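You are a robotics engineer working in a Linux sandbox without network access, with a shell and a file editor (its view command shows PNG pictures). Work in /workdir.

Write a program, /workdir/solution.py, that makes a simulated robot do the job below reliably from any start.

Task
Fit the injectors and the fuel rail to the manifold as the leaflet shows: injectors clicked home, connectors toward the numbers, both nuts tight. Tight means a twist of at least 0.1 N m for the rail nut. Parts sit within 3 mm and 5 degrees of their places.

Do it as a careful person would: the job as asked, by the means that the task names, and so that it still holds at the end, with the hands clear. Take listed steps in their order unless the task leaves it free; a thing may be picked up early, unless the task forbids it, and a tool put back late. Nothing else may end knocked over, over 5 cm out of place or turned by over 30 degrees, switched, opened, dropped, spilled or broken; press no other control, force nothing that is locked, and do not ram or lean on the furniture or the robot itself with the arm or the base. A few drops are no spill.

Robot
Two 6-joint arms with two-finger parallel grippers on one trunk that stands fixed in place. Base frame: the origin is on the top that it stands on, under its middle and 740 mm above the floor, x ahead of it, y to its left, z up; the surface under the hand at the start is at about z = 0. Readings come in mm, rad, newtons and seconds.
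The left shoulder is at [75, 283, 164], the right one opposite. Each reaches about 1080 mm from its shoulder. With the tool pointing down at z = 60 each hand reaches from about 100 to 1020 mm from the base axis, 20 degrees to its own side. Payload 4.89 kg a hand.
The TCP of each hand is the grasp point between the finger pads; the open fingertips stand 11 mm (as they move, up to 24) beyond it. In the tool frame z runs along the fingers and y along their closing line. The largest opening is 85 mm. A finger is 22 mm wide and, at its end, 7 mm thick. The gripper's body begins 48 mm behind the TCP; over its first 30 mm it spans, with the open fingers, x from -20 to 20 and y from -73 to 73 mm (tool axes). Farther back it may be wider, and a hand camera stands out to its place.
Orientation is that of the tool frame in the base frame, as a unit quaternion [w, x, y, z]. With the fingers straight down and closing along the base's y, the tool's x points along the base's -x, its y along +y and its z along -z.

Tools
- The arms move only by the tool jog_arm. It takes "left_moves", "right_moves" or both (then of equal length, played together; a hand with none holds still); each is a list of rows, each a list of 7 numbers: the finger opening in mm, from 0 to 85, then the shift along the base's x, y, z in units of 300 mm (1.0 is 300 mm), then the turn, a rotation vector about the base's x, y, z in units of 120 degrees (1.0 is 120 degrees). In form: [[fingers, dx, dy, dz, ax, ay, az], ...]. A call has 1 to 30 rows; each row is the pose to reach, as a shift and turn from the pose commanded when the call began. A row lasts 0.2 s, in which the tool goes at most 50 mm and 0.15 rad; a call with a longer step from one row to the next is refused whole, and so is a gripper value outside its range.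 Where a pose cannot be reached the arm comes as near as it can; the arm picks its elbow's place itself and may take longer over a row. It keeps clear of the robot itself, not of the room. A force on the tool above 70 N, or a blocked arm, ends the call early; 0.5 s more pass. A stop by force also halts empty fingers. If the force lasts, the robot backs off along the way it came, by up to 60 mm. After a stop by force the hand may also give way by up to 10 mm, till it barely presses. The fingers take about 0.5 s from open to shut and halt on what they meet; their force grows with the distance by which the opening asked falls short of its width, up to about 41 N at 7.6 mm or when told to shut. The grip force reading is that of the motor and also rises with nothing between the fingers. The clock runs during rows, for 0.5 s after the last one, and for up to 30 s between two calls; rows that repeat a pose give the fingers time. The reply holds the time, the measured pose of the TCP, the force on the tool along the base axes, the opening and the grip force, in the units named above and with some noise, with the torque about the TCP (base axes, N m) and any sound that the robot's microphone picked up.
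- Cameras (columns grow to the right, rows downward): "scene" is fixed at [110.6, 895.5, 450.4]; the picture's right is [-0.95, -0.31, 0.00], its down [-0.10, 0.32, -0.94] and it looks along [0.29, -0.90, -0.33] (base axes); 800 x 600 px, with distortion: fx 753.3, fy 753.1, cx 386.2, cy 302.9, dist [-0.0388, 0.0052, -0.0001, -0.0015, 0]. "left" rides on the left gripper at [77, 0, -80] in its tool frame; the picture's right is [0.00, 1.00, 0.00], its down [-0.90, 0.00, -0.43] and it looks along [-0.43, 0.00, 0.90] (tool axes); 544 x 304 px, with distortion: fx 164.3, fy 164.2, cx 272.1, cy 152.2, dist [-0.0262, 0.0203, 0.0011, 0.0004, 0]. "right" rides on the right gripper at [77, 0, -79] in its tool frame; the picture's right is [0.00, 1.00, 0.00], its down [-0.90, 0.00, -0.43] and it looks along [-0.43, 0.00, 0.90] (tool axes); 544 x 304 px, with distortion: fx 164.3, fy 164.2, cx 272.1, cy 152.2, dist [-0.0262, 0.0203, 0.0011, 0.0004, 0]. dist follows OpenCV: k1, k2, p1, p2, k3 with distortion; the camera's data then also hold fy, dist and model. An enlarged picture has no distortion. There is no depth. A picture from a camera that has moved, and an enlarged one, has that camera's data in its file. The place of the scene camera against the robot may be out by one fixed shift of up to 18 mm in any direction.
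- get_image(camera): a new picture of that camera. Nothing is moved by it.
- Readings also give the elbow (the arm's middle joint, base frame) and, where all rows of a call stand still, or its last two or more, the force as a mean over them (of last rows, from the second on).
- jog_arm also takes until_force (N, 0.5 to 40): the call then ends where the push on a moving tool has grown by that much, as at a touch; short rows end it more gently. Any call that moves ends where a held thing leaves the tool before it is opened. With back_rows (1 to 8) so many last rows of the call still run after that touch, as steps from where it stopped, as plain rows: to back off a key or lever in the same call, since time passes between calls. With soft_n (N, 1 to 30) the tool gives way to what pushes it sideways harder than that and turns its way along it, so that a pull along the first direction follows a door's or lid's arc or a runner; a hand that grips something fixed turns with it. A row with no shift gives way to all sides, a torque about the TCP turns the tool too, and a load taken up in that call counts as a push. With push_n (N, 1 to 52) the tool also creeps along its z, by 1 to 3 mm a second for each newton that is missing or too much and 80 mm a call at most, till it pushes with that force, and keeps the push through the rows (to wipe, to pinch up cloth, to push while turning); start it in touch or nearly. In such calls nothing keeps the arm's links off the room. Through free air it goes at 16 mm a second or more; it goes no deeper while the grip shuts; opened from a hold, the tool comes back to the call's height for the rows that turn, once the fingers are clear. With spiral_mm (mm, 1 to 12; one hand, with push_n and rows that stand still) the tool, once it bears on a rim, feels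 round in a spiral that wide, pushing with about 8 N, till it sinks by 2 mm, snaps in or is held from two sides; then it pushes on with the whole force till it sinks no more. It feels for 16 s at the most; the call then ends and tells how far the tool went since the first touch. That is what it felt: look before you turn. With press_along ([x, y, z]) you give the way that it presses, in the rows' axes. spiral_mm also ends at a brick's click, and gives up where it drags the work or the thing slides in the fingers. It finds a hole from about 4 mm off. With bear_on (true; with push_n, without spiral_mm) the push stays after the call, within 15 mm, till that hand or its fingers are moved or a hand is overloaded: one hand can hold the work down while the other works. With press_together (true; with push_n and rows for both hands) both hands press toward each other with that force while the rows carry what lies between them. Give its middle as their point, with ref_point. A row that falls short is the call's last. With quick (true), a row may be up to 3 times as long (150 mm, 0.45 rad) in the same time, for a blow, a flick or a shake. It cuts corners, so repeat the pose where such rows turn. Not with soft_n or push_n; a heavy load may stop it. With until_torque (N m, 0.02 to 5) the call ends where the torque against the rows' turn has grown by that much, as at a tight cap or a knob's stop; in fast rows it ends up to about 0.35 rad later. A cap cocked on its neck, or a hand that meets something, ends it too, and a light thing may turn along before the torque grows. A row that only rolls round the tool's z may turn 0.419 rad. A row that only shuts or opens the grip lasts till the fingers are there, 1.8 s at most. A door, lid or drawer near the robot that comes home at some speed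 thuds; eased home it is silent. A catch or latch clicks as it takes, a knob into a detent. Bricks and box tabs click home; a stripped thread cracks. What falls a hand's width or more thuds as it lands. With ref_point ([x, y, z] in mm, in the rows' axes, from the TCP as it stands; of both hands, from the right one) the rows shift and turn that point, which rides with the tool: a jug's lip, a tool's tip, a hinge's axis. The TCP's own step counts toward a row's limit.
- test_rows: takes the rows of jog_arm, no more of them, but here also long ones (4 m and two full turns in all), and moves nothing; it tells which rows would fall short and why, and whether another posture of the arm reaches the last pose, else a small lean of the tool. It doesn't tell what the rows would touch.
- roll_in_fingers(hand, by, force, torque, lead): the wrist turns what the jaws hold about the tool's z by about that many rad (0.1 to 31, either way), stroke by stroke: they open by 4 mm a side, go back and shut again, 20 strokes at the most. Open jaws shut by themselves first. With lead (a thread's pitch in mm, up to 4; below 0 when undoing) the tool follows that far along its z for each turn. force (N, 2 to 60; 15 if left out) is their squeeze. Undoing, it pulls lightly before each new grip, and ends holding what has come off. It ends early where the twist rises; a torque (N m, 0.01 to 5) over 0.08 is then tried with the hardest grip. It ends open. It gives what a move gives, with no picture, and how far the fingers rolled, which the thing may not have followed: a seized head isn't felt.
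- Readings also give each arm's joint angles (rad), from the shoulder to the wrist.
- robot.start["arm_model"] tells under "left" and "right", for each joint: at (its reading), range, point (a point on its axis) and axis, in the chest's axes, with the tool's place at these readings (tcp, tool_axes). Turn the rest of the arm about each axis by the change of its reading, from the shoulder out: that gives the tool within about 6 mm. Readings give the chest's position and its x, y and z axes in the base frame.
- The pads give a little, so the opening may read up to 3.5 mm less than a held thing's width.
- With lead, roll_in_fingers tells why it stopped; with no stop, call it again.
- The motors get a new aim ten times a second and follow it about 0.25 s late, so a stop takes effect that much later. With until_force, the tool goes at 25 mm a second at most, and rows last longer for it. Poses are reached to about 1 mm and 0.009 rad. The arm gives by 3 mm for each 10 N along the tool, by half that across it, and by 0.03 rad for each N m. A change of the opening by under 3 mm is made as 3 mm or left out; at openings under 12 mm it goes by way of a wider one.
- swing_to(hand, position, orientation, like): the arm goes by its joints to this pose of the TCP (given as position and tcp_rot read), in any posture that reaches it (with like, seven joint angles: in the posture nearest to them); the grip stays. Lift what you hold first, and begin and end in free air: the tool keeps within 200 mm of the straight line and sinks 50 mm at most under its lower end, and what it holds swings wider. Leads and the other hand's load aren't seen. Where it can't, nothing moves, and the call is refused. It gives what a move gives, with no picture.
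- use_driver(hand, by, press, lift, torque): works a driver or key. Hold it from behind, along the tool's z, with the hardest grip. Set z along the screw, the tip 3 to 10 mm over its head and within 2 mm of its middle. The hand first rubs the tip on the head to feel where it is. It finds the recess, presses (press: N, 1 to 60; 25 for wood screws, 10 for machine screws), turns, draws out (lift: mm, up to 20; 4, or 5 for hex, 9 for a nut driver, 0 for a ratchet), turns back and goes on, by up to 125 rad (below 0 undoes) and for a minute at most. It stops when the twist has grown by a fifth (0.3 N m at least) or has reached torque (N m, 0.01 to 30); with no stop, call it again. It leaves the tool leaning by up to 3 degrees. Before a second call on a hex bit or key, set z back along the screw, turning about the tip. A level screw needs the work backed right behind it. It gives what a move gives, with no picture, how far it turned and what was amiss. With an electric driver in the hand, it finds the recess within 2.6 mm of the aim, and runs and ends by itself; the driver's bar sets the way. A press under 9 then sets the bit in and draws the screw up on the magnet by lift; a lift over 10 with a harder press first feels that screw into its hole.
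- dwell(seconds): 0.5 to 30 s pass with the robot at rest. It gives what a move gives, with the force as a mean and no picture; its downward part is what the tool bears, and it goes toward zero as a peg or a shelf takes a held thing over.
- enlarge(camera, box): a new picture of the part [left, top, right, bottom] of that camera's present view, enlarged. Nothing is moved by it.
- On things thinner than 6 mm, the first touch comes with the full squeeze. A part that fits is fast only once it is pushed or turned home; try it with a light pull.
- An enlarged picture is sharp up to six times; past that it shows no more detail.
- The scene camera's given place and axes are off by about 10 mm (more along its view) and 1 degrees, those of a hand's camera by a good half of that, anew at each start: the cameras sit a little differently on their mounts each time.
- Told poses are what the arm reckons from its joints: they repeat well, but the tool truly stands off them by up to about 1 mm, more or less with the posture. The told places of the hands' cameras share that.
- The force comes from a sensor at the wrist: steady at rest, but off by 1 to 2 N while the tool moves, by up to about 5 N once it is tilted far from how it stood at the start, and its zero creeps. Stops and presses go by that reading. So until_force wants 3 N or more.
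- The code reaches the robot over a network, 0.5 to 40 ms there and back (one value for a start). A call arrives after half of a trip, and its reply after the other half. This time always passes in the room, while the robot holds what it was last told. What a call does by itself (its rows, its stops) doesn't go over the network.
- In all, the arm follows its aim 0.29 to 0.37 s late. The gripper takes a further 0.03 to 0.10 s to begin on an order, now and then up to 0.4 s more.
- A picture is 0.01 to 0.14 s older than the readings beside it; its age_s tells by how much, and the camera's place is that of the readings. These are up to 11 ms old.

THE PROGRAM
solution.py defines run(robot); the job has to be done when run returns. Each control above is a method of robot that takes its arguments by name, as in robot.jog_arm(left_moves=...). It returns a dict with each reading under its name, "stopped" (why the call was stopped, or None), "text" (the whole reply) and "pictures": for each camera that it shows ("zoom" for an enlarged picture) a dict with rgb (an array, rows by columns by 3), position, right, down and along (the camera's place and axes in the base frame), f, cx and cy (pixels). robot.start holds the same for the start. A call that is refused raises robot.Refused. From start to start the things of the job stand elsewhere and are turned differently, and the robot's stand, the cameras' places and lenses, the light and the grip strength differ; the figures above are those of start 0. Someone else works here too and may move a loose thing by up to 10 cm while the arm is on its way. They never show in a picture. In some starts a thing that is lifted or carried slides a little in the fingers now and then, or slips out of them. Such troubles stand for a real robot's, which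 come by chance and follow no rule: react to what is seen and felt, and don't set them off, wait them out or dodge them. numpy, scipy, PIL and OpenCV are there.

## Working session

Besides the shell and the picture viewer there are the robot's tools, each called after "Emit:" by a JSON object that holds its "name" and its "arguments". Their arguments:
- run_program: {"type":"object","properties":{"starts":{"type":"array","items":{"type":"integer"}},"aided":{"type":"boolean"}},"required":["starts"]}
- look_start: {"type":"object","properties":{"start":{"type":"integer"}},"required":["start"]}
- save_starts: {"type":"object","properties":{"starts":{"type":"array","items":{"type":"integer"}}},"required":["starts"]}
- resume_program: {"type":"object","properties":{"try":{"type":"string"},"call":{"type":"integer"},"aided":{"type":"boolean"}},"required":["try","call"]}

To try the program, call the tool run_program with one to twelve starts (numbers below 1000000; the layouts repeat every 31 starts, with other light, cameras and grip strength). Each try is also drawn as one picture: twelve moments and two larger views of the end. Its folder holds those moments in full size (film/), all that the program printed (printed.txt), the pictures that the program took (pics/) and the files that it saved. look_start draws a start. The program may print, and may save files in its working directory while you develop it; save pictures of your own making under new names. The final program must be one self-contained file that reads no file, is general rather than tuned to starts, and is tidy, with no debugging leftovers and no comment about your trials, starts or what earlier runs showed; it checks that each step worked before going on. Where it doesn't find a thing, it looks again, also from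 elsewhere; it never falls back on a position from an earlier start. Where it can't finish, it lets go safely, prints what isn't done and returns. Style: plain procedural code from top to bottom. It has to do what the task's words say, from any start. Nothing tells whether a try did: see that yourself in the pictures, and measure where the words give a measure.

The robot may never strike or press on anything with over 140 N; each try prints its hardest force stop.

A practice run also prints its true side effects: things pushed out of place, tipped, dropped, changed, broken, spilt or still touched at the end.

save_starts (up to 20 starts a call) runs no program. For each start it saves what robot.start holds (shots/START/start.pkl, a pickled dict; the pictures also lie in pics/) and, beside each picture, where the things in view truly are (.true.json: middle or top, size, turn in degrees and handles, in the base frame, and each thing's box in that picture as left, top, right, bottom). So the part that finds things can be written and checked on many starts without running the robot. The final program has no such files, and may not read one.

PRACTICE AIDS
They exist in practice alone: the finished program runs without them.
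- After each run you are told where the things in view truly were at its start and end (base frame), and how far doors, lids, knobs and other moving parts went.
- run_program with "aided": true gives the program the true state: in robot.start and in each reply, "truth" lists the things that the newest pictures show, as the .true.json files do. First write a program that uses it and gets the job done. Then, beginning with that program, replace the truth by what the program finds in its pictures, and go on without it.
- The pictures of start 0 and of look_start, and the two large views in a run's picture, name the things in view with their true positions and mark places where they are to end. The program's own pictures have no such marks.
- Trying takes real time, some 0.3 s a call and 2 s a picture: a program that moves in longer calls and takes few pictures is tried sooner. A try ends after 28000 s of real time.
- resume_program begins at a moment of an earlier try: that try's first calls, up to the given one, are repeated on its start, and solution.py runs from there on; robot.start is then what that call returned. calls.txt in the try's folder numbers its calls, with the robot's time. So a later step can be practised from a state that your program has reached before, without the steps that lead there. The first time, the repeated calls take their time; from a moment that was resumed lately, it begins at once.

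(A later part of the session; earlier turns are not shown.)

```bash
cd /workdir && cat src/40_look.py src/45_parts.py
```

```text
# ---------------------------------------------------------------- looking

lenses = {}     # hand: a whole view of its camera, with the camera's told place in the tool frame
manifolds = {}  # hand: the manifold's pose as that arm reckons it
# The ray of the hand camera that looks are aimed along passes well clear of the fingers.
SIGHT = pose(turn=(0, -0.17, 0))


def camera_at(hand, tools):
    return tools @ lenses[hand]["in tool"] @ mounts[hand]


def corners(shape, frame, margin=0.0):
    """Points that enclose a shape with a margin."""
    points = np.concatenate([part["points"] for part in shape])
    points = points[ConvexHull(points).vertices]
    return (place(frame, points)[:, None] + margin * np.vstack([np.eye(3), -np.eye(3)])).reshape(-1, 3)


def cover_of(skip, **postures):
    """Both arms, in these postures or as they stand, and all things but those named in skip."""
    things, balls = [thing for name, thing in world.items() if name not in skip and name != "unknown"], []
    for hand in HANDS:
        tools, centres, radii = forward(hand, postures.get(hand, joints_of(hand)))
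        things.append((gripper_shape(width_of(hand)), tools[0] if hand in postures else tool_pose(hand)))
        balls.append(centres[0])
    return things, np.vstack(balls), np.tile(radii, 2)


def snap(robot, hand, points, skip=()):
    """An enlarged picture of these points from where the hand is. Things named in skip hide nothing."""
    size = lenses[hand]["size"]
    pixels = project(lenses[hand], points, camera_at(hand, tool_pose(hand))).clip(0, size)
    low, high = pixels.min(0), pixels.max(0)
    half = size / 2 * np.clip(((high - low) / size).max(), 1 / 6, 1)
    middle = np.clip((low + high) / 2, half, size - half)
    reply = robot.enlarge(camera=hand, box=[float(value) for value in (*(middle - half), *(middle + half))])
    return make_view(reply["pictures"]["zoom"], hand, cover_of(skip))


def slant(toward, angle):
    """A direction that leans from straight down by an angle, toward a heading."""
    return np.array([np.sin(angle) * np.cos(toward), np.sin(angle) * np.sin(toward), -np.cos(angle)])


def ring(angle, count=8):
    return [slant(2 * np.pi * k / count, angle) for k in range(count)]


def vantages(hand, points, distance, directions, skip=(), yaws=np.arange(12) * np.pi / 6, prefer=1.5):
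    """Tool poses that see the points along one of the directions: the handy ones with a free view first.

    prefer tells how much the first direction is preferred.
    """
    middle = (points.min(0) + points.max(0)) / 2
    camera = camera_at(hand, np.eye(4))[:3, 3]
    tools, costs = [], []
    for direction in directions:
        lean = np.cross(DOWN, direction)
        lean = pose(turn=unit(lean) * np.arccos(np.clip(DOWN @ direction, -1, 1)))
        for yaw in yaws:
            axes = (lean @ level(0, 0, yaw) @ pose(turn=DOWNWARD) @ inverse(SIGHT))[:3, :3]
            tools.append(pose(middle - direction * distance - axes @ camera, axes))
            costs.append(prefer * np.linalg.norm(direction - directions[0]))
    tools, joints = np.array(tools), solve(hand, tools)
    costs = np.array(costs) + 0.5 * np.linalg.norm((joints - joints_of(hand)) * (1.5, 1, 1, 0.7, 0.7, 0.5), axis=1)
    usable = np.flatnonzero(~np.isnan(costs))
    usable = usable[np.argsort(costs[usable])][:48]
    if len(usable):
        usable = usable[clearance(hand, joints[usable], max(width_of(hand), 60)) >= 15]
    spots = points[:: max(1, len(points) // 24)]
    for k in usable:
        blocked = hidden(cover_of(skip, **{hand: joints[k]}), camera_at(hand, tools[k])[:3, 3], spots, 0.0)
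        across = place(inverse(tools[k] @ pose(camera) @ SIGHT), spots)
        costs[k] += 5 * np.mean(blocked | (abs(across[:, 0] / across[:, 2]) > 0.5))
    return [tools[k] for k in usable[np.argsort(costs[usable])]]


def move_to_see(robot, hand, points, distance, directions, skip=(), **choice):
    for tool in vantages(hand, points, distance, directions, skip, **choice)[:4]:
        try:
            return travel(robot, hand, tool, 60)
        except Trouble:
            continue
    raise Trouble(f"the {hand} hand finds no place to look from")


def look(robot, hand, points, distance, directions, margin=0.0, skip=(), **choice):
    """Goes where the points are seen well and takes their picture."""
    move_to_see(robot, hand, points, distance, directions, skip, **choice)
    return snap(robot, hand, (points[:, None] + margin * np.vstack([np.eye(3), -np.eye(3)])).reshape(-1, 3), skip)


# ---------------------------------------------------------------- finding things

TABLE = ((-50.0, 800.0), (-720.0, 720.0))
CELL = 3.0
GRID = [np.arange(low - 60, high + 60, CELL) for low, high in TABLE]
ROUGH = np.array([30, 30, 30, 0.02, 0.02, 0.5])


def plan_view(views, height):
    """The edges of the views, merged into one map of the table at this height."""
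    grid = np.stack([*np.meshgrid(*GRID, indexing="ij"), np.full((len(GRID[0]), len(GRID[1])), height)], -1)
    total, count = 0, 0
    for view in views:
        pixels, coarse = project(view, grid).astype(np.float32), grid[::4, ::4]
        seen = visible(view, coarse.reshape(-1, 3)).reshape(coarse.shape[:2]).astype(np.float32)
        seen = cv2.resize(seen, grid.shape[1::-1]) * in_picture(view, pixels)
        field = edge_field(cv2.remap(view["maps"]["any"], pixels, None, cv2.INTER_LINEAR, borderMode=cv2.BORDER_REPLICATE), 1.0)
        total, count = total + (1j * field[..., 1] - field[..., 0]) * seen, count + seen
    return total / np.maximum(count, 1)


def search(shape, views, heights, yaws, spread=ON_TABLE):
    """Finds a shape anywhere on the table by its level edges at these heights; gives its pose and the share seen."""
    size = [fft.next_fast_len(len(axis)) for axis in GRID]
    above = dict(views[0], told=pose((0, 0, 9000), np.diag([1, -1, -1])) @ inverse(mounts[views[0]["hand"]]),
                 f=9000.0, centre=np.full(2, 500), size=np.full(2, 1000), cover=NO_COVER)
    points, _, normals, _ = outline(shape, np.eye(4), above, CELL)
    layers = []
    for height in heights:
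        own = abs(points[:, 2] - height) < 5
        layers.append((fft.fft2(plan_view(views, height), size).astype(np.complex64),
                       points[own, :2] @ (1, 1j), (normals[own] @ (1, -1j)) ** 2))
    peaks = []
    for yaw in yaws:
        total = 0
        for spectrum, spots, ways in layers:
            stencil, spots = np.zeros(size, np.complex64), spots * np.exp(1j * yaw) / CELL
            stencil[spots.real.round().astype(int), spots.imag.round().astype(int)] = ways * np.exp(2j * yaw)
            total = total + spectrum * fft.fft2(stencil).conj()
        score = fft.ifft2(total).real[:len(GRID[0]), :len(GRID[1])]
        score *= np.outer(*((axis + span.min() > low - 20) & (axis + span.max() < high + 20)
                            for axis, span, (low, high) in zip(GRID, place(level(0, 0, yaw), points).T, TABLE)))
        for _ in range(3):
            row, column = np.unravel_index(score.argmax(), score.shape)
            peaks.append((score[row, column], level(GRID[0][row], GRID[1][column], yaw)))
            score[max(row - 12, 0):row + 13, max(column - 12, 0):column + 13] = 0
    guesses, fits = [], []
    for _, guess in sorted(peaks, key=lambda peak: -peak[0]):
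        if len(guesses) == 7 or any((np.array(gap(guess, other)) < (36, 0.2)).all() for other in guesses):
            continue
        guesses.append(guess)
        showing = [view for view in views if visible(view, corners(shape, guess, 3)).any()]
        if showing:
            frame, share = fit(shape, guess, showing, spread, (5, 4, 3, 2))
            fits.append((share * sum(len(outline(shape, frame, view)[0]) for view in showing), share, frame))
    _, share, frame = max(fits, key=lambda found: found[0], default=(0, 0.0, np.eye(4)))
    return flatten(frame), share


def flatten(frame):
    return level(frame[0, 3], frame[1, 3], heading(frame))


def patch(x, y, half_x, half_y):
    return np.array([(x + dx, y + dy, 0.0) for dx in np.linspace(-half_x, half_x, 4) for dy in np.linspace(-half_y, half_y, 5)])


def calibrate(robot, hand):
    """Finds how the hand's camera sits on its mount, and the manifold's pose, from several sides of the manifold."""
    manifold = world["manifold"][1]
    outward = np.pi / 2 if hand == "left" else -np.pi / 2
    views, seen = [], []
    for yaw, toward, angle, distance in ((0, 0, 0, 330), (0, 0, 0.45, 260), (0.8, outward + np.pi, 0.3, 300),
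                                         (1.55, np.pi, 0.2, 330), (-0.8, np.pi, 0.35, 300), (-1.55, outward + np.pi, 0.3, 330)):
        directions = [slant(toward, angle), slant(toward, angle / 2)] + ring(0.3)
        view = look(robot, hand, corners(MANIFOLD, manifold), distance, directions, 15, ("manifold",),
                    yaws=heading(manifold) + yaw + np.array([0, 0.2, -0.2]))
        turns = (0,) if views else np.radians([-3, -1.5, 0, 1.5, 3])
        guesses = [slide(MANIFOLD, shifted(manifold, UP * rise), view, 28, turns) for rise in ((0,) if views else (-14, 0, 14))]
        found, share = max((fit(MANIFOLD, guess, [view], ROUGH) for guess in guesses), key=lambda result: result[1])
        if share < 0.4:
            continue
        views.append(view)
        seen.append(place(inverse(camera_of(view)) @ found, corners(MANIFOLD[:1], np.eye(4))))

        def misses(values):
            mount, frame = pose(values[:3], values[3:6]), level(*values[6:])
            return np.concatenate([values[:6] / MOUNT_SPREAD] + [
                (place(one["told"] @ mount, points) - corners(MANIFOLD[:1], frame)).ravel() / 4 for one, points in zip(views, seen)])

        values = least_squares(misses, [0, 0, 0, 0, 0, 0, *manifold[:2, 3], heading(manifold)]).x
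        mounts[hand], manifold = pose(values[:3], values[3:6]), level(*values[6:])
    if len(views) < 4:
        raise Trouble("the manifold isn't seen well enough")
    manifold, _ = fit(MANIFOLD, manifold, views, ON_TABLE, (4, 3, 2, 2), with_mount=True)
    manifolds[hand] = flatten(manifold)
    world["manifold"] = (MANIFOLD, manifolds[hand])


def find_manifold(robot):
    for hand, y in (("left", 100), ("right", -100), ("left", 300), ("right", -300)):
        park(robot, OTHER[hand])
        view = look(robot, hand, patch(350, y, 170, 400), 520, [DOWN] + ring(0.25))
        found, share = search(MANIFOLD, [view], (8, 52, 68), np.radians(np.arange(0, 360, 4)), ROUGH)
        if share > 0.4:
            world["manifold"] = (MANIFOLD, found)
            return
    raise Trouble("the manifold isn't found")


def find_leaflet(robot):
    """The leaflet stands beyond the manifold and faces the robot. Gives the view that shows it."""
    for hand, y in (("left", 120), ("right", -50), ("left", 300)):
        park(robot, OTHER[hand])
        view = look(robot, hand, patch(600, y, 120, 420), 560, [slant(0, 0.3)] + ring(0.4))
        found, share = search(LEAFLET, [view], range(9, 170, 20), np.radians(np.arange(-45, 46, 2)), ROUGH)
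        if share > 0.6:
            world["leaflet"] = (LEAFLET, found)
            world.pop("unknown", None)
            return view
    raise Trouble("the leaflet isn't found")


def wake(robot):
    """Takes the first readings and lifts both hands above everything."""
    note(robot.start)
    world.update(mast=(MAST, np.eye(4)), unknown=([box((300, 900), TABLE[1], (0, 280))], np.eye(4)))
    for hand in HANDS:
        aims[hand], openings[hand] = tool_pose(hand), 85
        lenses[hand] = make_view(robot.start["pictures"][hand], hand, NO_COVER)
        lenses[hand]["in tool"] = inverse(tool_pose(hand)) @ lenses[hand]["told"]
    for hand in HANDS:
        if aims[hand][2, 3] < 350:
            straight(robot, hand, shifted(aims[hand], UP * (350 - aims[hand][2, 3])), step=40)


# ---------------------------------------------------------------- the loose parts

LYING = np.array([level(0, 0, yaw) @ ALONG_X @ level(0, 0, roll) @ pose((0, 0, -7))
                  for yaw in np.arange(24) * np.pi / 12 for roll in (-1.45, 1.45, -2.5, 2.5)])
ORANGE_AT = [(x, 0, z) for x in (-6, 0, 6) for z in (-1, 6, 13)] + [(x, 0, x / 2.7 + z) for x in (14, 20) for z in (-1.5, 1.5, 4.5)]
BARE_AT = [(0, 0, -10), (0, 0, -16), (0, 0, 27), (-15, 0, 2), (-15, 0, 12), (15, 0, -7), (14, 0, 21), (30, 0, 12)]
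GREEN_AT = [(0, 0, -31), (0, 0, 31)]
NEARLY = np.array([4, 4, 4, 0.15, 0.15, 0.2])
serials = itertools.count()


def on_table(view, points):
    """Which points lie over the table and aren't hidden in the view."""
    inside = ((points[:, :2] > np.array(TABLE)[:, 0]) & (points[:, :2] < np.array(TABLE)[:, 1])).all(1)
    return inside & visible(view, points)


def pixels_per_mm(view, point):
    return view["f"] / place(inverse(camera_of(view)), point)[2]


def orange_match(view, frame):
    """The overlap of an injector's orange parts with the orange patches that they touch in a view."""
    drawn = np.zeros(view["size"][::-1], np.uint8)
    for part in INJECTOR:
        if part["cue"] == "orange":
            pixels = project(view, place(frame, part["points"])).clip(-1e4, 1e4).round().astype(np.int32)
            cv2.fillConvexPoly(drawn, cv2.convexHull(pixels), 1)
    _, labels = cv2.connectedComponents((view["maps"]["orange"][..., 0] > 0.5).astype(np.uint8))
    patches = np.isin(labels, labels[(drawn > 0) & (labels > 0)])
    return (patches & drawn).sum() / max((patches | drawn).sum(), 1)


def best_fit(shape, guesses, views, spread):
    """Fits a part from each guess; gives the best pose and the share of its outline that is seen."""
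    scale = max(pixels_per_mm(view, guesses[0][:3, 3]) for view in views)
    reaches = np.array([6, 4, 2, 1, 0.7] if shape is RAIL else [3, 2, 1.2, 0.7, 0.5])
    fits = [fit(shape, guess, views, spread, np.maximum(reaches * scale, 2).round()) for guess in guesses]
    if shape is INJECTOR:
        return max(fits, key=lambda found: found[1] + 3 * np.mean([orange_match(view, found[0]) for view in views]))
    return max(fits, key=lambda found: found[1])


def spun(frame, turns=(0, -0.26, 0.26, 0.52)):
    return [frame @ level(0, 0, turn) for turn in turns]


def patches(view, shape, area):
    """The patches of a part's own colour in a view that cover this area of the table, each as rows of pixels."""
    mask = view["maps"]["orange"][..., 0] > 0.6
    if shape is NUT:
        mask = (view["maps"]["brass"][..., 0] > 0.75) & (cv2.dilate(view["maps"]["orange"], np.ones((5, 5))) < 0.8)
    count, labels = cv2.connectedComponents(cv2.morphologyEx(mask.astype(np.uint8), cv2.MORPH_CLOSE, np.ones((5, 5))))
    found = [np.argwhere(labels == label)[:, ::-1] for label in range(1, count)]
    return [pixels for pixels in found if len(pixels) > area * pixels_per_mm(view, on_level(view, pixels[:1], 10)[0]) ** 2]


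def green_near(view, point, reach):
    return cv2.dilate(view["maps"]["green"], np.ones((2 * int(reach * pixels_per_mm(view, point)) + 1,) * 2))


def spot_injectors(view):
    """The poses of the injectors in a view; only the place is right for one that doesn't lie flat on the table."""
    orange, found = view["maps"]["orange"][..., 0], []
    spots = on_level(view, np.argwhere(cv2.erode(orange, np.ones((3, 3))) > 0.6)[:, ::-1], 13)
    spots = spots[np.unique((spots / 2.5).round(), axis=0, return_index=True)[1]]
    spots = spots[on_table(view, spots)]
    if not len(spots):
        return found
    layers = (1, orange, ORANGE_AT), (-0.7, orange, BARE_AT), (0.4, green_near(view, spots.mean(0), 2.5), GREEN_AT)
    scores = sum(weight * sample(view, layer, spots[:, None, None] + np.array([place(lying, at) for lying in LYING])).mean(2)
                 for weight, layer, at in layers)
    while scores.max() > 0.62:
        centre = spots[scores.max(1).argmax()]
        near = np.flatnonzero(np.linalg.norm(spots - centre, axis=1) < 10)
        ways = np.argsort(-scores[near].max(0))[:4]
        guesses = [shifted(LYING[way], spots[near[scores[near, way].argmax()]]) for way in ways]
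        frame, share = best_fit(INJECTOR, guesses, [view], NEARLY)
        if share > 0.5:
            found.append(frame)
            scores[distance_to(INJECTOR, frame, spots) < 4] = 0
        scores[near] = 0
    for pixels in patches(view, INJECTOR, 150):
        spots = on_level(view, pixels[::5], 13)
        if (np.ptp(spots, axis=0).max() < 55 and on_table(view, spots).mean() > 0.9
                and all(np.linalg.norm(spots.mean(0) - middle_of(frame)) > 20 for frame in found)):
            found.append(shifted(LYING[0], spots.mean(0)))
    return found


def spot_nuts(view):
    """The places of the small brass things in a view."""
    found = []
    for pixels in patches(view, NUT, 40):
        (x, y), radius = cv2.minEnclosingCircle(on_level(view, pixels, NUT_TOP / 2)[:, :2].astype(np.float32))
        middle = np.array([[x, y, NUT_TOP / 2]])
        if 5 < radius < 16 and on_table(view, middle)[0]:
            others = [thing for thing in world.values() if any(thing[0] is shape for shape in (RAIL, INJECTOR))]
            if not hidden((others, *NO_COVER[1:]), camera_of(view)[:3, 3], middle, 4.0)[0]:
                found.append(level(x, y, 0))
    return found


def colour_centre(shape, views, near):
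    """The point where the sight lines through the part's coloured patches near a point meet."""
    across, offset = np.eye(3) * 1e-3, near * 1e-3
    for view in views:
        camera, expected = camera_of(view), project(view, near)
        middles = [(pixels.min(0) + pixels.max(0)) / 2 for pixels in patches(view, shape, 40)]
        middle = min(middles, key=lambda pixel: np.linalg.norm(pixel - expected), default=expected)
        ray = camera[:3, :3] @ unit(np.append((middle - view["centre"]) / view["f"], 1))
        across = across + np.eye(3) - np.outer(ray, ray)
        offset = offset + camera[:3, 3] - ray * (ray @ camera[:3, 3])
    return np.linalg.solve(across, offset)


def any_poses(shape, views, near):
    """Guesses for an injector or a nut that may lie any way up, and on top of something."""
    centre = colour_centre(shape, views, middle_of(near))
    if shape is NUT:
        axes = [pose(), pose(turn=(np.pi, 0, 0))] + [level(0, 0, yaw) @ pose(turn=(0, 1.75, 0)) for yaw in np.arange(18) * np.pi / 9]
        return [shifted(guess, centre) @ pose((0, 0, -7)) for axis in axes for guess in spun(axis, (0, np.pi / 6))]
    turns = Rotation.random(8000, 0).as_matrix()
    scores = sum(sample(view, layer, centre + (np.array(at) - (5, 0, 7)) @ np.swapaxes(turns, 1, 2)).mean(1) for view in views
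                 for layer, at in ((view["maps"]["orange"][..., 0], ORANGE_AT), (green_near(view, centre, 4), GREEN_AT)))
    guesses = [pose(centre, turns[k]) @ pose((-5, 0, -7)) for k in np.argsort(-scores)[:200]]
    return sorted(guesses, key=lambda guess: -sum(orange_match(view, guess) for view in views))[:12]


def loose(kind=""):
    return [name for name in world if name.startswith("loose " + kind)]


def middle_of(frame):
    return place(frame, (0, 0, 7))


def register(views):
    """Enters the things of the views that aren't known yet."""
    for name, shape, height, turn in (("loose rail", RAIL, RAIL_TOP, 360), ("rack", RACK, 24, 90)):
        if not any(known is shape for known, _ in world.values()):
            frame, share = search(shape, views, (height,), np.radians(np.arange(0, turn, 3)))
            if share > 0.6:
                world[name] = (shape, frame)
    for kind, shape, spot in (("injector", INJECTOR, spot_injectors), ("nut", NUT, spot_nuts)):
        found = [(len(outline(shape, frame, view)[0]), frame) for view in views for frame in spot(view)]
        for _, frame in sorted(found, key=lambda sighting: -sighting[0]):
            if all(np.linalg.norm(middle_of(frame) - middle_of(world[name][1])) > 17 for name in loose(kind)):
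                world[f"loose {kind} {next(serials)}"] = (shape, frame)


def scan(robot, places, size, distance, directions, swing):
    """Looks at places of the table, each with the hand given, and enters what lies there."""
    views = []
    for hand, x, y in places:
        try:
            park(robot, OTHER[hand], swing)
            views.append(look(robot, hand, patch(x, y, size, 1.1 * size), distance, directions, skip=loose()))
        except Trouble:
            continue
    if views:
        register(views)


def survey(robot, first=DOWN, swing=-1.5):
    """Looks over the whole table, each hand over the far side."""
    places = (("left", 170, -380), ("left", 490, -380), ("left", 490, -60), ("left", 190, -120),
              ("right", 190, 150), ("right", 470, 200), ("right", 440, 480), ("right", 150, 440))
    scan(robot, places, 200, 480, [first] + ring(0.25) + ring(0.5), swing)


def look_around(robot, frame):
    x, y = frame[:2, 3]
    beside_an_arm = x < 330 and abs(y) > 200
    hand = "left" if (y > 0) != beside_an_arm else "right"
    scan(robot, [(hand, x, y)], 170, 420, [DOWN] + ring(0.3) + ring(0.6), -1.5)
```

```bash
cd /workdir && cat src/50_picking.py src/52_fitting.py
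```

```text
# ---------------------------------------------------------------- picking up

SWINGS = (-0.7, -1.5, 0.1, -2.2)
sought = []     # the poses of the parts that a hand has gone for
misses = []     # the hand and the tool pose of each grip that has failed


def backed(tool, by):
    return tool @ pose((0, 0, -by))


def grips_at(frame, spot, cost, closings, leans, width, play, depths):
    """Grips from above on a point of a part: cost, tool pose, opening and the width to be held.

    The fingers open by one of the plays more than the width, and their tips go past the point by one of the
    depths; the first of each is the best.
    """
    grips = []
    for closing, (roll, tilt) in itertools.product(closings, leans):
        across = frame[:3, :3] @ closing
        along = unit(DOWN - across * (DOWN @ across))
        tool = pose(place(frame, spot), np.stack([np.cross(across, along), across, along], 1))
        tool = tool @ pose(turn=(roll, 0, 0)) @ pose(turn=(0, tilt, 0))
        for (rank, more), depth in itertools.product(enumerate(play), depths):
            grip = backed(tool, fingertip(width) - depth)
            if place(grip, gripper_cloud(width + more))[:, 2].min() > 1.2:
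                grips.append((cost + rank + 4 * abs(roll) + 3 * abs(tilt) + (depths[0] - depth) ** 2 / 10, grip, width + more, width))
    return grips


def grips_for(shape, frame):
    tilts = (0, -0.25, 0.25, -0.5, 0.5)
    if shape is RAIL:
        sides, leans = np.array([(1, 0, 0), (-1, 0, 0)]), [(0, tilt) for tilt in tilts]
        return [grip for y in (0, -12, 12) for grip in grips_at(frame, (0, y, 24), abs(y) / 8, sides, leans, 18, (22, 10), (13, 9))]
    across = unit(frame[:3, :3].T @ np.cross(frame[:3, 2], UP))
    if shape is NUT:
        flats, leans = [level(0, 0, np.pi / 6 + k * np.pi / 3)[:3, 0] for k in range(6)], [(0, tilt) for tilt in tilts]
        if frame[2, 2] > 0.7:
            return grips_at(frame, (0, 0, 8), 0, flats, leans, 13, (15, 8), (4, 2, 0))
        if frame[2, 2] < -0.7:
            return grips_at(frame, (0, 0, 0), 0, flats, leans, 18, (12, 6), (7, 4))
        # On its side it is taken so that the camera will be uppermost when it is stood up.
        return [grip for cost, closing in ((0, across), (6, -across))
                for grip in grips_at(frame, (0, 0, 14), cost, [closing], leans, 15, (15, 8), (5, 3.5, 2))]
    # The sleeve is the best place on an injector, as it leaves the body free for the other hand.
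    leans = list(itertools.product((0, -0.18, 0.18, -0.35, 0.35), tilts))
    return [grip for z, cost, width in ((-17, 0, 19), (-23, 1, 19), (-33, 6, 13), (32, 8, 13), (38, 10, 13))
            for grip in grips_at(frame, (0, 0, z), cost, (across, -across), leans, width, (13, 6), (7.5, 5.5, 3.5, 2))]


def choose_grip(name, hands=HANDS, swings=SWINGS):
    """The best grip on a part that has room: its cost, its hand, how the other arm is parked, and the grip; or None."""
    options, (shape, frame) = [], world[name]
    near = [thing for thing in world.values() if distance_to(*thing, frame[None, :3, 3], 150)[0] < 150]
    grips = grips_for(shape, frame)
    for hand in hands:
        ways = solve(hand, [backed(grip[1], by) for grip in grips for by in (0, 4, 12, 25, 50)]).reshape(-1, 5, 6)
        extras = np.zeros(len(grips))
        if shape is RAIL:
            extras = 20 * np.isnan(solve(hand, [rail_seat(hand) @ inverse(frame) @ grip[1] for grip in grips])).any(1)
        for grip, way, extra in zip(grips, ways, extras):
            if not np.isnan(way).any():
                cost = (grip[0] + extra + 0.3 * abs(way[0, 5]) + 0.15 * abs(way[0, 5] - joints_of(hand)[5])
                        + abs(grip[1][1, 3] - SHOULDER[1] * MIRROR[hand][1]) / 1000)
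                cost += sum(3 + 3 * (gap(tool, grip[1])[1] < 0.4) for side, tool in misses
                            if side == hand and gap(tool, grip[1])[0] < 50)
                options.append((cost, hand, way, grip))
    best = None
    for cost, hand, way, grip in sorted(options, key=lambda option: option[0]):
        if best and cost >= best[0]:
            break
        fingers = place(grip[1], gripper_cloud(grip[2]))
        if any(distance_to(*thing, fingers, 5).min() < 0.7 for thing in near):
            continue
        for swing in swings:
            room = clearance(hand, way, grip[2], other=None if swing is None else (parked(OTHER[hand], swing), 60))
            if room.min() > 0.7 and room[-1] > 6:
                cost += max(0, 4.5 - room[1:].min())
                if not best or cost < best[0]:
                    best = (cost, hand, swing, grip)
                break
    return best


def close_on(robot, hand, width):
    """Shuts the fingers; tells whether they hold something of about this width."""
    set_fingers(robot, hand, 0, 3)
    return width - 4.5 < reading[hand + "_opening"] < width + 3.5


def sight(shape, frame, view):
    """The pose of the part that lies about there in a view; None if there is none."""
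    if shape is RAIL:
        found, share = search(RAIL, [view], (RAIL_TOP,), np.radians(np.arange(0, 360, 3)))
        seen = [found] if share > 0.55 else []
    elif shape is NUT:
        seen = [best_fit(NUT, spun(spot), [view], ON_TABLE)[0] for spot in spot_nuts(view)]
    else:
        seen = spot_injectors(view)
    away = [np.linalg.norm((middle_of(found) - middle_of(frame))[:2]) for found in seen]
    return seen[np.argmin(away)] if seen and min(away) < 30 else None


def freedom(shape, frame):
    """How far a part's pose may be off: one that stands flat on the table can only slide and turn."""
    return ON_TABLE if shape is not INJECTOR and abs(frame[2, 3]) < 0.01 and frame[2, 2] > 0.9999 else FREE / 3


def inspect(robot, name):
    """Measures a loose part from two sides; gives the views. A part that isn't there any more is forgotten."""
    shape, frame = world[name]
    choice = choose_grip(name)
    hand, swing = choice[1:3] if choice else ("right" if frame[1, 3] > 0 else "left", -1.5)
    park(robot, OTHER[hand], swing)
    distance = 320 if shape is RAIL else 200
    views = [look(robot, hand, corners(shape, frame), distance, [DOWN] + ring(0.25) + ring(0.5), 25, [name])]
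    found = sight(shape, frame, views[0])
    if found is None:
        del world[name]
        leads.append(frame)
        raise Trouble(f"the {name} isn't where it was")
    world[name] = (shape, found)
    first = unit(found[:3, 3] - camera_of(views[0])[:3, 3])
    directions = [direction for direction in ring(0.55, 12) + ring(0.3) if direction @ first < 0.92]
    views.append(look(robot, hand, corners(shape, found), distance, directions, 22, [name], prefer=0))
    found, share = best_fit(shape, [found], views, freedom(shape, found))
    if shape is not RAIL and share < (0.85 if shape is NUT else 0.62):
        other, other_share = best_fit(shape, any_poses(shape, views, found), views, FREE / 3)
        log('any pose', six(other), round(share, 2), round(other_share, 2), truly(shape, other))
        found = other if other_share > share + 0.05 else found
    world[name] = (shape, confirm(shape, found, views))
    return views


def confirm(shape, frame, views):
    """The part's pose from all these views, if the newest shows it where the others did."""
    found, share = best_fit(shape, [frame], views, freedom(shape, frame))
    newest = fit(shape, found, views[-1:], FREE / 100, [max(2, round(0.6 * pixels_per_mm(views[-1], found[:3, 3])))])[1]
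    log('confirm', six(found), round(share, 2), round(newest, 2), six(inverse(frame) @ found), truly(shape, found))
    if min(share, newest) < 0.4:
        raise Trouble("the part has moved")
    return found


def pick(robot, name):
    """Picks up a loose part; gives the hand that holds it."""
    views, shape = inspect(robot, name), world[name][0]
    choice = choose_grip(name)
    if choice is None:
        raise Trouble(f"there is no room to grip the {name}")
    _, hand, swing, (_, tool, _, _) = choice
    try:
        park(robot, OTHER[hand], swing)
        travel(robot, hand, backed(tool, 50), 50)
        views.append(snap(robot, hand, corners(*world[name], 8), [name]))
        world[name] = (shape, confirm(*world[name], views))
        choice = choose_grip(name, [hand], [None])
        if choice is None:
            raise Trouble(f"there is no room to grip the {name}")
        _, tool, opening, width = choice[3]
        log('grip', hand, swing, round(choice[0], 1), six(inverse(world[name][1]) @ tool), opening)
        travel(robot, hand, backed(tool, 50), opening)
        straight(robot, hand, tool, step=5, until_force=8)
        if not close_on(robot, hand, width):
            raise Trouble(f"the {name} isn't gripped")
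    except Trouble:
        misses.append((hand, tool))
        raise
    held[hand] = (shape, inverse(tool_pose(hand)) @ world.pop(name)[1])
    straight(robot, hand, backed(tool, 50), step=10)
    return hand


def load_of(hand):
    return tool_pose(hand) @ held[hand][1]


def carry_to(robot, hand, goal, **options):
    """Takes the held part straight to a pose."""
    straight(robot, hand, goal @ inverse(held[hand][1]), **options)


def feel_to(robot, hand, goal, force):
    """Takes the held part slowly toward a pose until it touches."""
    return jog(robot, hand, line(aims[hand], goal @ inverse(held[hand][1]), 3)[:30], until_force=force)


def let_go(robot, hand, name, rise=50):
    """Opens the fingers and draws back; the part is entered under this name."""
    world[name] = (held[hand][0], load_of(hand))
    del held[hand]
    set_fingers(robot, hand, max(width_of(hand) + 16, 32))
    straight(robot, hand, backed(tool_pose(hand), rise), step=30)


def put_down(robot, hand):
    """Lays the held part on a free place of the table; gives its new name."""
    shape, in_hand = held[hand]
    kind = "injector" if shape is INJECTOR else "nut" if shape is NUT else "rail"
    # The hand leans so that an injector comes to lie flat, and another part as nearly upright as can be.
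    frames = [pose(turn=(0, lean, 0)) @ pose(turn=DOWNWARD) @ in_hand for lean in np.arange(-0.7, 1.21, 0.02)]
    frame = pose(turn=min(frames, key=lambda frame: abs(frame[2, 2]) if shape is INJECTOR else -frame[2, 2])[:3, :3])
    points = np.vstack([place(frame, cloud(shape)), place(frame @ inverse(in_hand), gripper_cloud(width_of(hand)))])
    frame[2, 3] = -points[:, 2].min()
    goals = np.array([level(x, y, yaw) @ frame for x, y, yaw in
                      itertools.product(range(150, 600, 40), range(-460, 461, 40), np.arange(8) * np.pi / 4)])
    joints = solve(hand, shifted(goals, UP * 40) @ inverse(in_hand))
    costs = np.linalg.norm(joints - joints_of(hand), axis=1) + abs(goals[:, 1, 3]) / 500
    body = place(inverse(frame), points[points[:, 2] < points[:, 2].min() + 40][::5])
    for k in np.argsort(costs)[:np.isfinite(costs).sum()]:
        if (all(distance_to(*thing, place(goals[k], body)).min() > 40 for thing in world.values())
                and clearance(hand, joints[k], width_of(hand))[0] >= 18):
            travel(robot, hand, shifted(goals[k], UP * 40) @ inverse(in_hand))
            feel_to(robot, hand, shifted(goals[k], DOWN * 6), 5)
            name = f"loose {kind} {next(serials)}"
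            let_go(robot, hand, name)
            return name
    raise Trouble("there is no free place on the table")


def fetch(robot, kind, tries):
    """Gives a hand that holds a part of this kind. The more tries have failed, the wider it looks."""
    if held:
        return next(iter(held))
    while leads:
        look_around(robot, leads.pop())
    if tries % 4 == 3 or not loose(kind):
        for name in loose(kind):
            del world[name]
        survey(robot, slant(2.4 * tries, 0.4) if tries > 1 else DOWN, SWINGS[tries % 2])
    if not loose(kind):
        raise Trouble(f"no {kind} is found")
    name = min(loose(kind), key=lambda name: (sum(gap(world[name][1], tried)[0] < 30 for tried in sought),
                                              gap(world[name][1], world["manifold"][1])[0]))
    sought.append(world[name][1])
    return pick(robot, name)


# ---------------------------------------------------------------- fitting a held part

INJECTOR_HEIGHT, RAIL_HEIGHT = 72.0, 96.0
TAB_TOP, THREAD_TOP = 130.0, 137.7


def injector_seat(hand, number):
    return manifolds[hand] @ level(0, BORES[number], np.pi, INJECTOR_HEIGHT)


def rail_seat(hand):
    return manifolds[hand] @ level(0, 0, 0, RAIL_HEIGHT)


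def nut_seat(hand, number, height=TAB_TOP):
    return manifolds[hand] @ level(*STUDS[number], 0, height)


def both_views(robot, shape, frame, margin, skip=()):
    return [snap(robot, hand, corners(shape, frame, margin), skip) for hand in HANDS]


def measure(robot, hand):
    """Finds with both cameras how the held part lies in the hand; it may have slid, or swung about the pads."""
    shape, pads = held[hand][0], tool_pose(hand) @ pose((0, 0, 15))
    views = both_views(robot, shape, load_of(hand), 10)
    guesses = spun(load_of(hand), (0, -0.4, 0.4) if shape is INJECTOR else (0,))
    frame, share = best_fit(shape, guesses, views, FREE / 4)
    log('measured', six(inverse(load_of(hand)) @ frame), round(share, 2), truly(shape, frame))
    if share < 0.62 or gap(frame, load_of(hand))[0] > 2.5:
        guesses = [pads @ pose((0, 0, sink), (0, swing, 0)) @ inverse(pads) @ load_of(hand)
                   for swing in (-0.3, -0.15, -0.06, 0, 0.06, 0.15, 0.3) for sink in (0, 5)]
        frame, share = best_fit(shape, [frame] + guesses, views, FREE / 4)
        log('measured anew', six(inverse(load_of(hand)) @ frame), round(share, 2), truly(shape, frame))
    if share < 0.45:
        raise Trouble("the part isn't seen in the hand")
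    held[hand] = (shape, inverse(tool_pose(hand)) @ frame)
    return frame


def room_beside(hand, tools, swing):
    """The room that a hand has at these poses, with the other arm parked at a swing."""
    joints = solve(hand, tools)
    if np.isnan(joints).any():
        return -np.inf
    return clearance(hand, joints, 30, set(world) - {"mast", "leaflet"}, (parked(OTHER[hand], swing), 60), {}).min()


def give_way(robot, hand, tools):
    park(robot, OTHER[hand], max(SWINGS, key=lambda swing: room_beside(hand, tools, swing)))


def offer(robot, hand, seat, height):
    """Holds the part over its seat, where the other hand's camera watches it."""
    shape, tool = held[hand][0], seat @ inverse(held[hand][1])
    give_way(robot, hand, [tool, shifted(tool, UP * height)])
    travel(robot, hand, shifted(tool, UP * height))
    directions = [slant(-MIRROR[hand][1] * toward, angle) for angle in (1.0, 0.8) for toward in (1.0, 0.7, 1.3, 0.4, 1.7)]
    move_to_see(robot, OTHER[hand], corners(shape, load_of(hand), 4), 300 if shape is RAIL else 220, directions)
    measure(robot, hand)


def clicked(reply):
    return any(line.startswith("heard") and ("snap" in line or "click" in line) for line in reply["text"].splitlines())


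def push(robot, hand, force, **options):
    """Pushes down where the hand is; tells whether something clicked."""
    return clicked(jog(robot, hand, [aims[hand]] * 6, push_n=force, press_along=DOWN.tolist(), **options))


def lower(robot, hand, seat, height, slack):
    """Lowers the held part from a height to within a slack of its seat; tells whether something clicked."""
    carry_to(robot, hand, shifted(seat, UP * height))
    home = clicked(feel_to(robot, hand, shifted(seat, DOWN * 6), 6))
    log('touch', six(inverse(seat) @ load_of(hand)))
    for options in ({"soft_n": 2}, {"spiral_mm": 4}):
        if not home and load_of(hand)[2, 3] > seat[2, 3] + slack:
            home = push(robot, hand, 10, **options)
            log('eased', options, six(inverse(seat) @ load_of(hand)))
    if not home and load_of(hand)[2, 3] > seat[2, 3] + slack:
        raise Trouble("the part doesn't go in")
    return home
```

```bash
cd /workdir && cat src/55_injectors.py src/60_rail.py src/65_nuts.py src/70_run.py; cat dev/build.sh; ls dev; cat dev/dev*.py 2>/dev/null | head -120
```

```text
# ---------------------------------------------------------------- the injectors

# The tool in the injector's frame when it holds the body from the inlet's end.
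END_GRIP = pose((0, 0, 23.5), np.diag([1.0, -1.0, -1.0]))


def meeting(giver):
    """Tool poses of the giver and the taker at which both have room to pass the held injector on."""
    taker, side = OTHER[giver], -MIRROR[giver][1]
    frames = []
    spots = itertools.product((230, 330), (0, -80, 80), (200, 290))
    for spot, toward, angle, spin in itertools.product(spots, (0, -0.5, 0.5), (0.8, 0.5, 1.1), range(12)):
        lean = unit(np.cross(DOWN, slant(side * np.pi / 2 + toward, angle))) * angle
        frames.append(pose(spot, lean) @ level(0, 0, spin * np.pi / 6))
    frames = np.array(frames)
    gives, takes = frames @ inverse(held[giver][1]), frames @ END_GRIP
    give_joints, take_joints, wait_joints = solve(giver, gives), solve(taker, takes), solve(taker, takes @ pose((0, 0, -70)))
    costs = (np.linalg.norm(give_joints - joints_of(giver), axis=1) + np.linalg.norm(take_joints - parked(taker, 0.2), axis=1)
             + frames[:, 2, 3] / 200 + 0 * wait_joints.sum(1))
    for joints in (give_joints, take_joints):
        costs += 4 * np.clip(0.35 - np.minimum(joints - LOWEST, HIGHEST - joints), 0, 1).sum(1)
    for k in np.argsort(costs)[:min(60, np.isfinite(costs).sum())]:
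        if (clearance(giver, give_joints[k], 19, other=(wait_joints[k], 60))[0] > 15
                and clearance(taker, wait_joints[k], 60, other=(give_joints[k], 19))[0] > 15
                and clearance(taker, take_joints[k], 32, other=(give_joints[k], 19), loads={})[0] > 0):
            return gives[k], takes[k]
    raise Trouble("the hands find no place to meet")


def hand_over(robot, giver):
    """Passes the injector to the other hand, which takes it from the inlet's end."""
    taker = OTHER[giver]
    give, take = meeting(giver)
    travel(robot, giver, give)
    travel(robot, taker, backed(take, 70), 60)
    frame = measure(robot, giver)
    take = frame @ END_GRIP
    log('room', clearance(taker, solve(taker, take), 32, loads={}))
    straight(robot, taker, backed(take, 45), 32)
    straight(robot, taker, take, step=5, until_force=8)
    if not close_on(robot, taker, 20):
        raise Trouble("the other hand doesn't get hold of the injector")
    log('both', reading[taker + '_ft_force'], reading[giver + '_ft_force'], reading[taker + '_opening'], reading[giver + '_opening'])
    del held[giver]
    held[taker] = (INJECTOR, inverse(tool_pose(taker)) @ frame)
    set_fingers(robot, giver, 30)
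    straight(robot, giver, backed(aims[giver], 70), step=12)
    return taker


def by_its_end(hand):
    return held[hand][1][2, 2] < -0.85


def press_on_top(robot, hand, frame):
    """Presses an injector that stands in its bore with shut fingers; tells whether it clicked."""
    top = frame @ END_GRIP @ pose((0, 0, END_GRIP[2, 3] - 37.5 - fingertip(0)))
    straight(robot, hand, backed(top, 12), 0)
    set_fingers(robot, hand, 0)
    jog(robot, hand, line(aims[hand], backed(top, -6), 3), until_force=6)
    home = any(push(robot, hand, force) for force in (35, 44, 52))
    straight(robot, hand, backed(top, 25))
    return home


def fit_injector(robot, tries, number):
    hand = fetch(robot, "injector", tries)
    if not by_its_end(hand):
        if place(inverse(held[hand][1]), (0, 0, 18))[2] > 0:
            hand = pick(robot, put_down(robot, hand))
        hand = hand_over(robot, hand)
    seat, name = injector_seat(hand, number), f"injector {number + 1}"
    offer(robot, hand, seat, 45)
    home = lower(robot, hand, seat, 26, 4)
    if not home and abs(heading(inverse(seat) @ measure(robot, hand))) > 0.04:
        raise Trouble("the injector has turned in the hand")
    for force in (18, 28, 38):
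        if not home and load_of(hand)[2, 3] > seat[2, 3] - 3:
            home = push(robot, hand, force, soft_n=3)
    log('pressed', home, six(inverse(seat) @ load_of(hand)))
    let_go(robot, hand, name)
    world[name] = (INJECTOR, seat)
    home = home or press_on_top(robot, hand, seat)
    frame, share = best_fit(INJECTOR, [seat], both_views(robot, INJECTOR, seat, 4, [name]), FREE / 4)
    log('seated', home, six(inverse(seat) @ frame), round(share, 2), truly(INJECTOR, frame))


# ---------------------------------------------------------------- the rail


def fit_rail(robot, tries):
    hand = fetch(robot, "rail", tries)
    seat = rail_seat(hand)
    offer(robot, hand, seat, 42)
    lower(robot, hand, seat, 27, 2.5)
    push(robot, hand, 15, soft_n=3)
    log('pressed', six(inverse(seat) @ load_of(hand)))
    let_go(robot, hand, "rail")
    frame, share = best_fit(RAIL, [seat], both_views(robot, RAIL, seat, 4, ["rail"]), FREE / 6)
    log('seated', six(inverse(seat) @ frame), round(share, 2), truly(RAIL, frame))
    world["rail"] = (RAIL, seat)


# ---------------------------------------------------------------- the nuts

PITCH, TWIST = 1.25, 0.25
ON_STUD = np.array([1, 1, 5, 1e-3, 1e-3, 0.5])


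def start_nut(robot, tries, number):
    """Sets a nut on a stud, down to its thread."""
    hand, name = fetch(robot, "nut", tries), f"nut {number + 1}"
    seats = np.array(spun(nut_seat(hand, number, THREAD_TOP), np.arange(24) * np.pi / 12))
    tools = seats @ inverse(held[hand][1])
    # The other hand should look through the gap between the fingers.
    costs = abs(solve(hand, tools)[:, 5]) + 4 * abs(tools[:, :3, 1] @ slant(-MIRROR[hand][1], np.pi / 2))
    seat = seats[np.nan_to_num(costs, nan=99).argmin()]
    offer(robot, hand, seat, 28)
    lower(robot, hand, seat, 14, 3)
    let_go(robot, hand, name, 40)
    frame, share = best_fit(NUT, spun(seat), both_views(robot, NUT, seat, 8, [name]), ON_STUD)
    log('seated', six(inverse(seat) @ frame), round(share, 2), truly(NUT, frame))
    if share < 0.45:
        leads.append(world.pop(name)[1])
        raise Trouble("the nut isn't on its stud")
    world[name] = (NUT, frame)


def wrench_pose(hand, frame):
    """The tool upright on a nut, its fingers over two flats and its wrist free to roll."""
    tools = np.array(spun(frame, np.arange(6) * np.pi / 3)) @ pose((0, 0, 5.5 + fingertip(13)), DOWNWARD)
    return tools[np.nan_to_num(abs(solve(hand, tools)[:, 5]), nan=99).argmin()]


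def roll(robot, hand, by):
    """Turns the nut between the fingers; tells whether it has stopped at the full twist."""
    reply = note(robot.roll_in_fingers(hand=hand, by=by, force=20, torque=TWIST, lead=PITCH * np.sign(by)))
    aims[hand], openings[hand] = tool_pose(hand), width_of(hand)
    return "torque asked for" in (reply["stopped"] or "")


def tighten(robot, tries, number):
    name = f"nut {number + 1}"
    hand = HANDS[(number + tries // 2) % 2]
    give_way(robot, hand, spun(wrench_pose(hand, world[name][1]), np.arange(-2.5, 2.6, 0.5)))
    tight = False
    for _ in range(7):
        travel(robot, hand, backed(wrench_pose(hand, world[name][1]), 35), 26)
        view = snap(robot, hand, corners(*world[name], 8), [name])
        guesses = [nut_seat(hand, number, height) for height in (TAB_TOP, 133, 136, 139)]
        frame, share = best_fit(NUT, [turned for guess in guesses for turned in spun(guess)], [view], ON_STUD / (4, 4, 1, 1, 1, 1))
        log('nut', tight, six(inverse(guesses[0]) @ frame), round(share, 2), truly(NUT, frame))
        if share < 0.45:
            raise Trouble("the nut isn't seen on its stud")
        world[name] = (NUT, frame)
        if tight and frame[2, 3] < TAB_TOP + 1.5:
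            return
        tool = wrench_pose(hand, frame)
        straight(robot, hand, backed(tool, 20))
        straight(robot, hand, tool, step=5, until_force=8)
        if tight:
            roll(robot, hand, -2 * np.pi)
        tight = roll(robot, hand, 19) and roll(robot, hand, 3)
        straight(robot, hand, backed(tool_pose(hand), 35))
    raise Trouble("the nut doesn't get tight")


# ---------------------------------------------------------------- the job


def prepare(robot, tries):
    """Finds the manifold, the leaflet and the parts."""
    find_manifold(robot)
    view = find_leaflet(robot)
    for hand in reversed(HANDS):
        park(robot, OTHER[hand])
        calibrate(robot, hand)
    world["leaflet"] = (LEAFLET, flatten(fit(LEAFLET, world["leaflet"][1], [view], ON_TABLE)[0]))
    survey(robot)
    log('survey', *(f"\n   {name} {six(frame)} {truly(shape, frame)}" for name, (shape, frame) in world.items()))


def make_room(robot, tries):
    """Moves away the parts that couldn't be gripped once others are fitted."""
    injectors = {f"injector {k + 1}": (INJECTOR, injector_seat("left", k)) for k in range(4)}
    for kind, fitted in (("injector", injectors), ("nut", dict(injectors, rail=(RAIL, rail_seat("left"))))):
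        for name in loose(kind):
            if gap(world[name][1], world["manifold"][1])[0] < 300:
                world.update(fitted)
                reachable = choose_grip(name)
                for other in fitted:
                    del world[other]
                if not reachable:
                    put_down(robot, pick(robot, name))


def recover(robot, keep):
    """Brings both hands into free air. A part that is held is laid down, unless it is to be kept."""
    for hand in sorted(HANDS, key=lambda hand: hand in held):
        if hand not in held and openings[hand] < 20:
            set_fingers(robot, hand, max(width_of(hand) + 12, 26))
        away = shifted(tool_pose(hand), UP * 45) if hand in held else backed(tool_pose(hand), 60)
        joints = np.vstack([joints_of(hand), solve(hand, away)])
        if not np.isnan(joints).any() and np.diff(clearance(hand, joints, width_of(hand)))[0] > 3:
            jog(robot, hand, line(aims[hand], away, 8), until_force=25)
    if not keep:
        for hand in list(held):
            put_down(robot, hand)


def finish(robot, tries):
    for hand in list(held):
        put_down(robot, hand)
    for hand in sorted(HANDS, key=lambda hand: -reading[hand + "_position"][2]):
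        park(robot, hand)


def attempt(robot, what, step, *arguments):
    """Tries a step until it works; tells whether it did."""
    for tries in range(10):
        try:
            if tries:
                recover(robot, keep=tries % 3 != 0)
            step(robot, tries, *arguments)
            checkpoint()
            return True
        except (Trouble, Dropped, robot.Refused) as trouble:
            print(f"{what}: {trouble}")
            log('TROUBLE', what, trouble)
            checkpoint()
    return False


def run(robot):
    robot = begin(robot)
    steps = [("finding the parts", prepare), ("making room", make_room)]
    steps += [(f"injector {number + 1}", fit_injector, number) for number in range(4)]
    steps += [("the rail", fit_rail)]
    steps += [(f"{what} nut {number + 1}", step, number)
              for what, step in (("starting", start_nut), ("tightening", tighten)) for number in range(2)]
    steps = remaining(steps)
    while steps and attempt(robot, *steps[0]):
        steps.pop(0)
    attempt(robot, "clearing the hands", finish)
    print("Not done: " + ", ".join(step[0] for step in steps) if steps else "Done.")
#!/bin/bash
# build.sh [extra files appended after the debug section]
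cd /workdir; cat src/[0-9]*.py dev/debug.py "$@" > solution.py; python3 -c "import solution" && wc -l solution.py
XL0.npy
XR0.npy
__pycache__
_r.py
_r2.py
build.sh
cal0.py
debug.py
dims.py
ed.py
gaps.pkl
lib.py
meas.py
meas2.py
meas3.py
mont.py
names.py
off.py
r.sh
sheet.py
show.py
t1.py
t10.py
t11.py
t12.py
t13.py
t14.py
t15.py
t2.py
t3.py
t4.py
t5.py
t6.py
t7.py
t8.py
t9.py
vis.py
vm.py
x1.py
x2.py
x3.py
x4.py
x5.py
```

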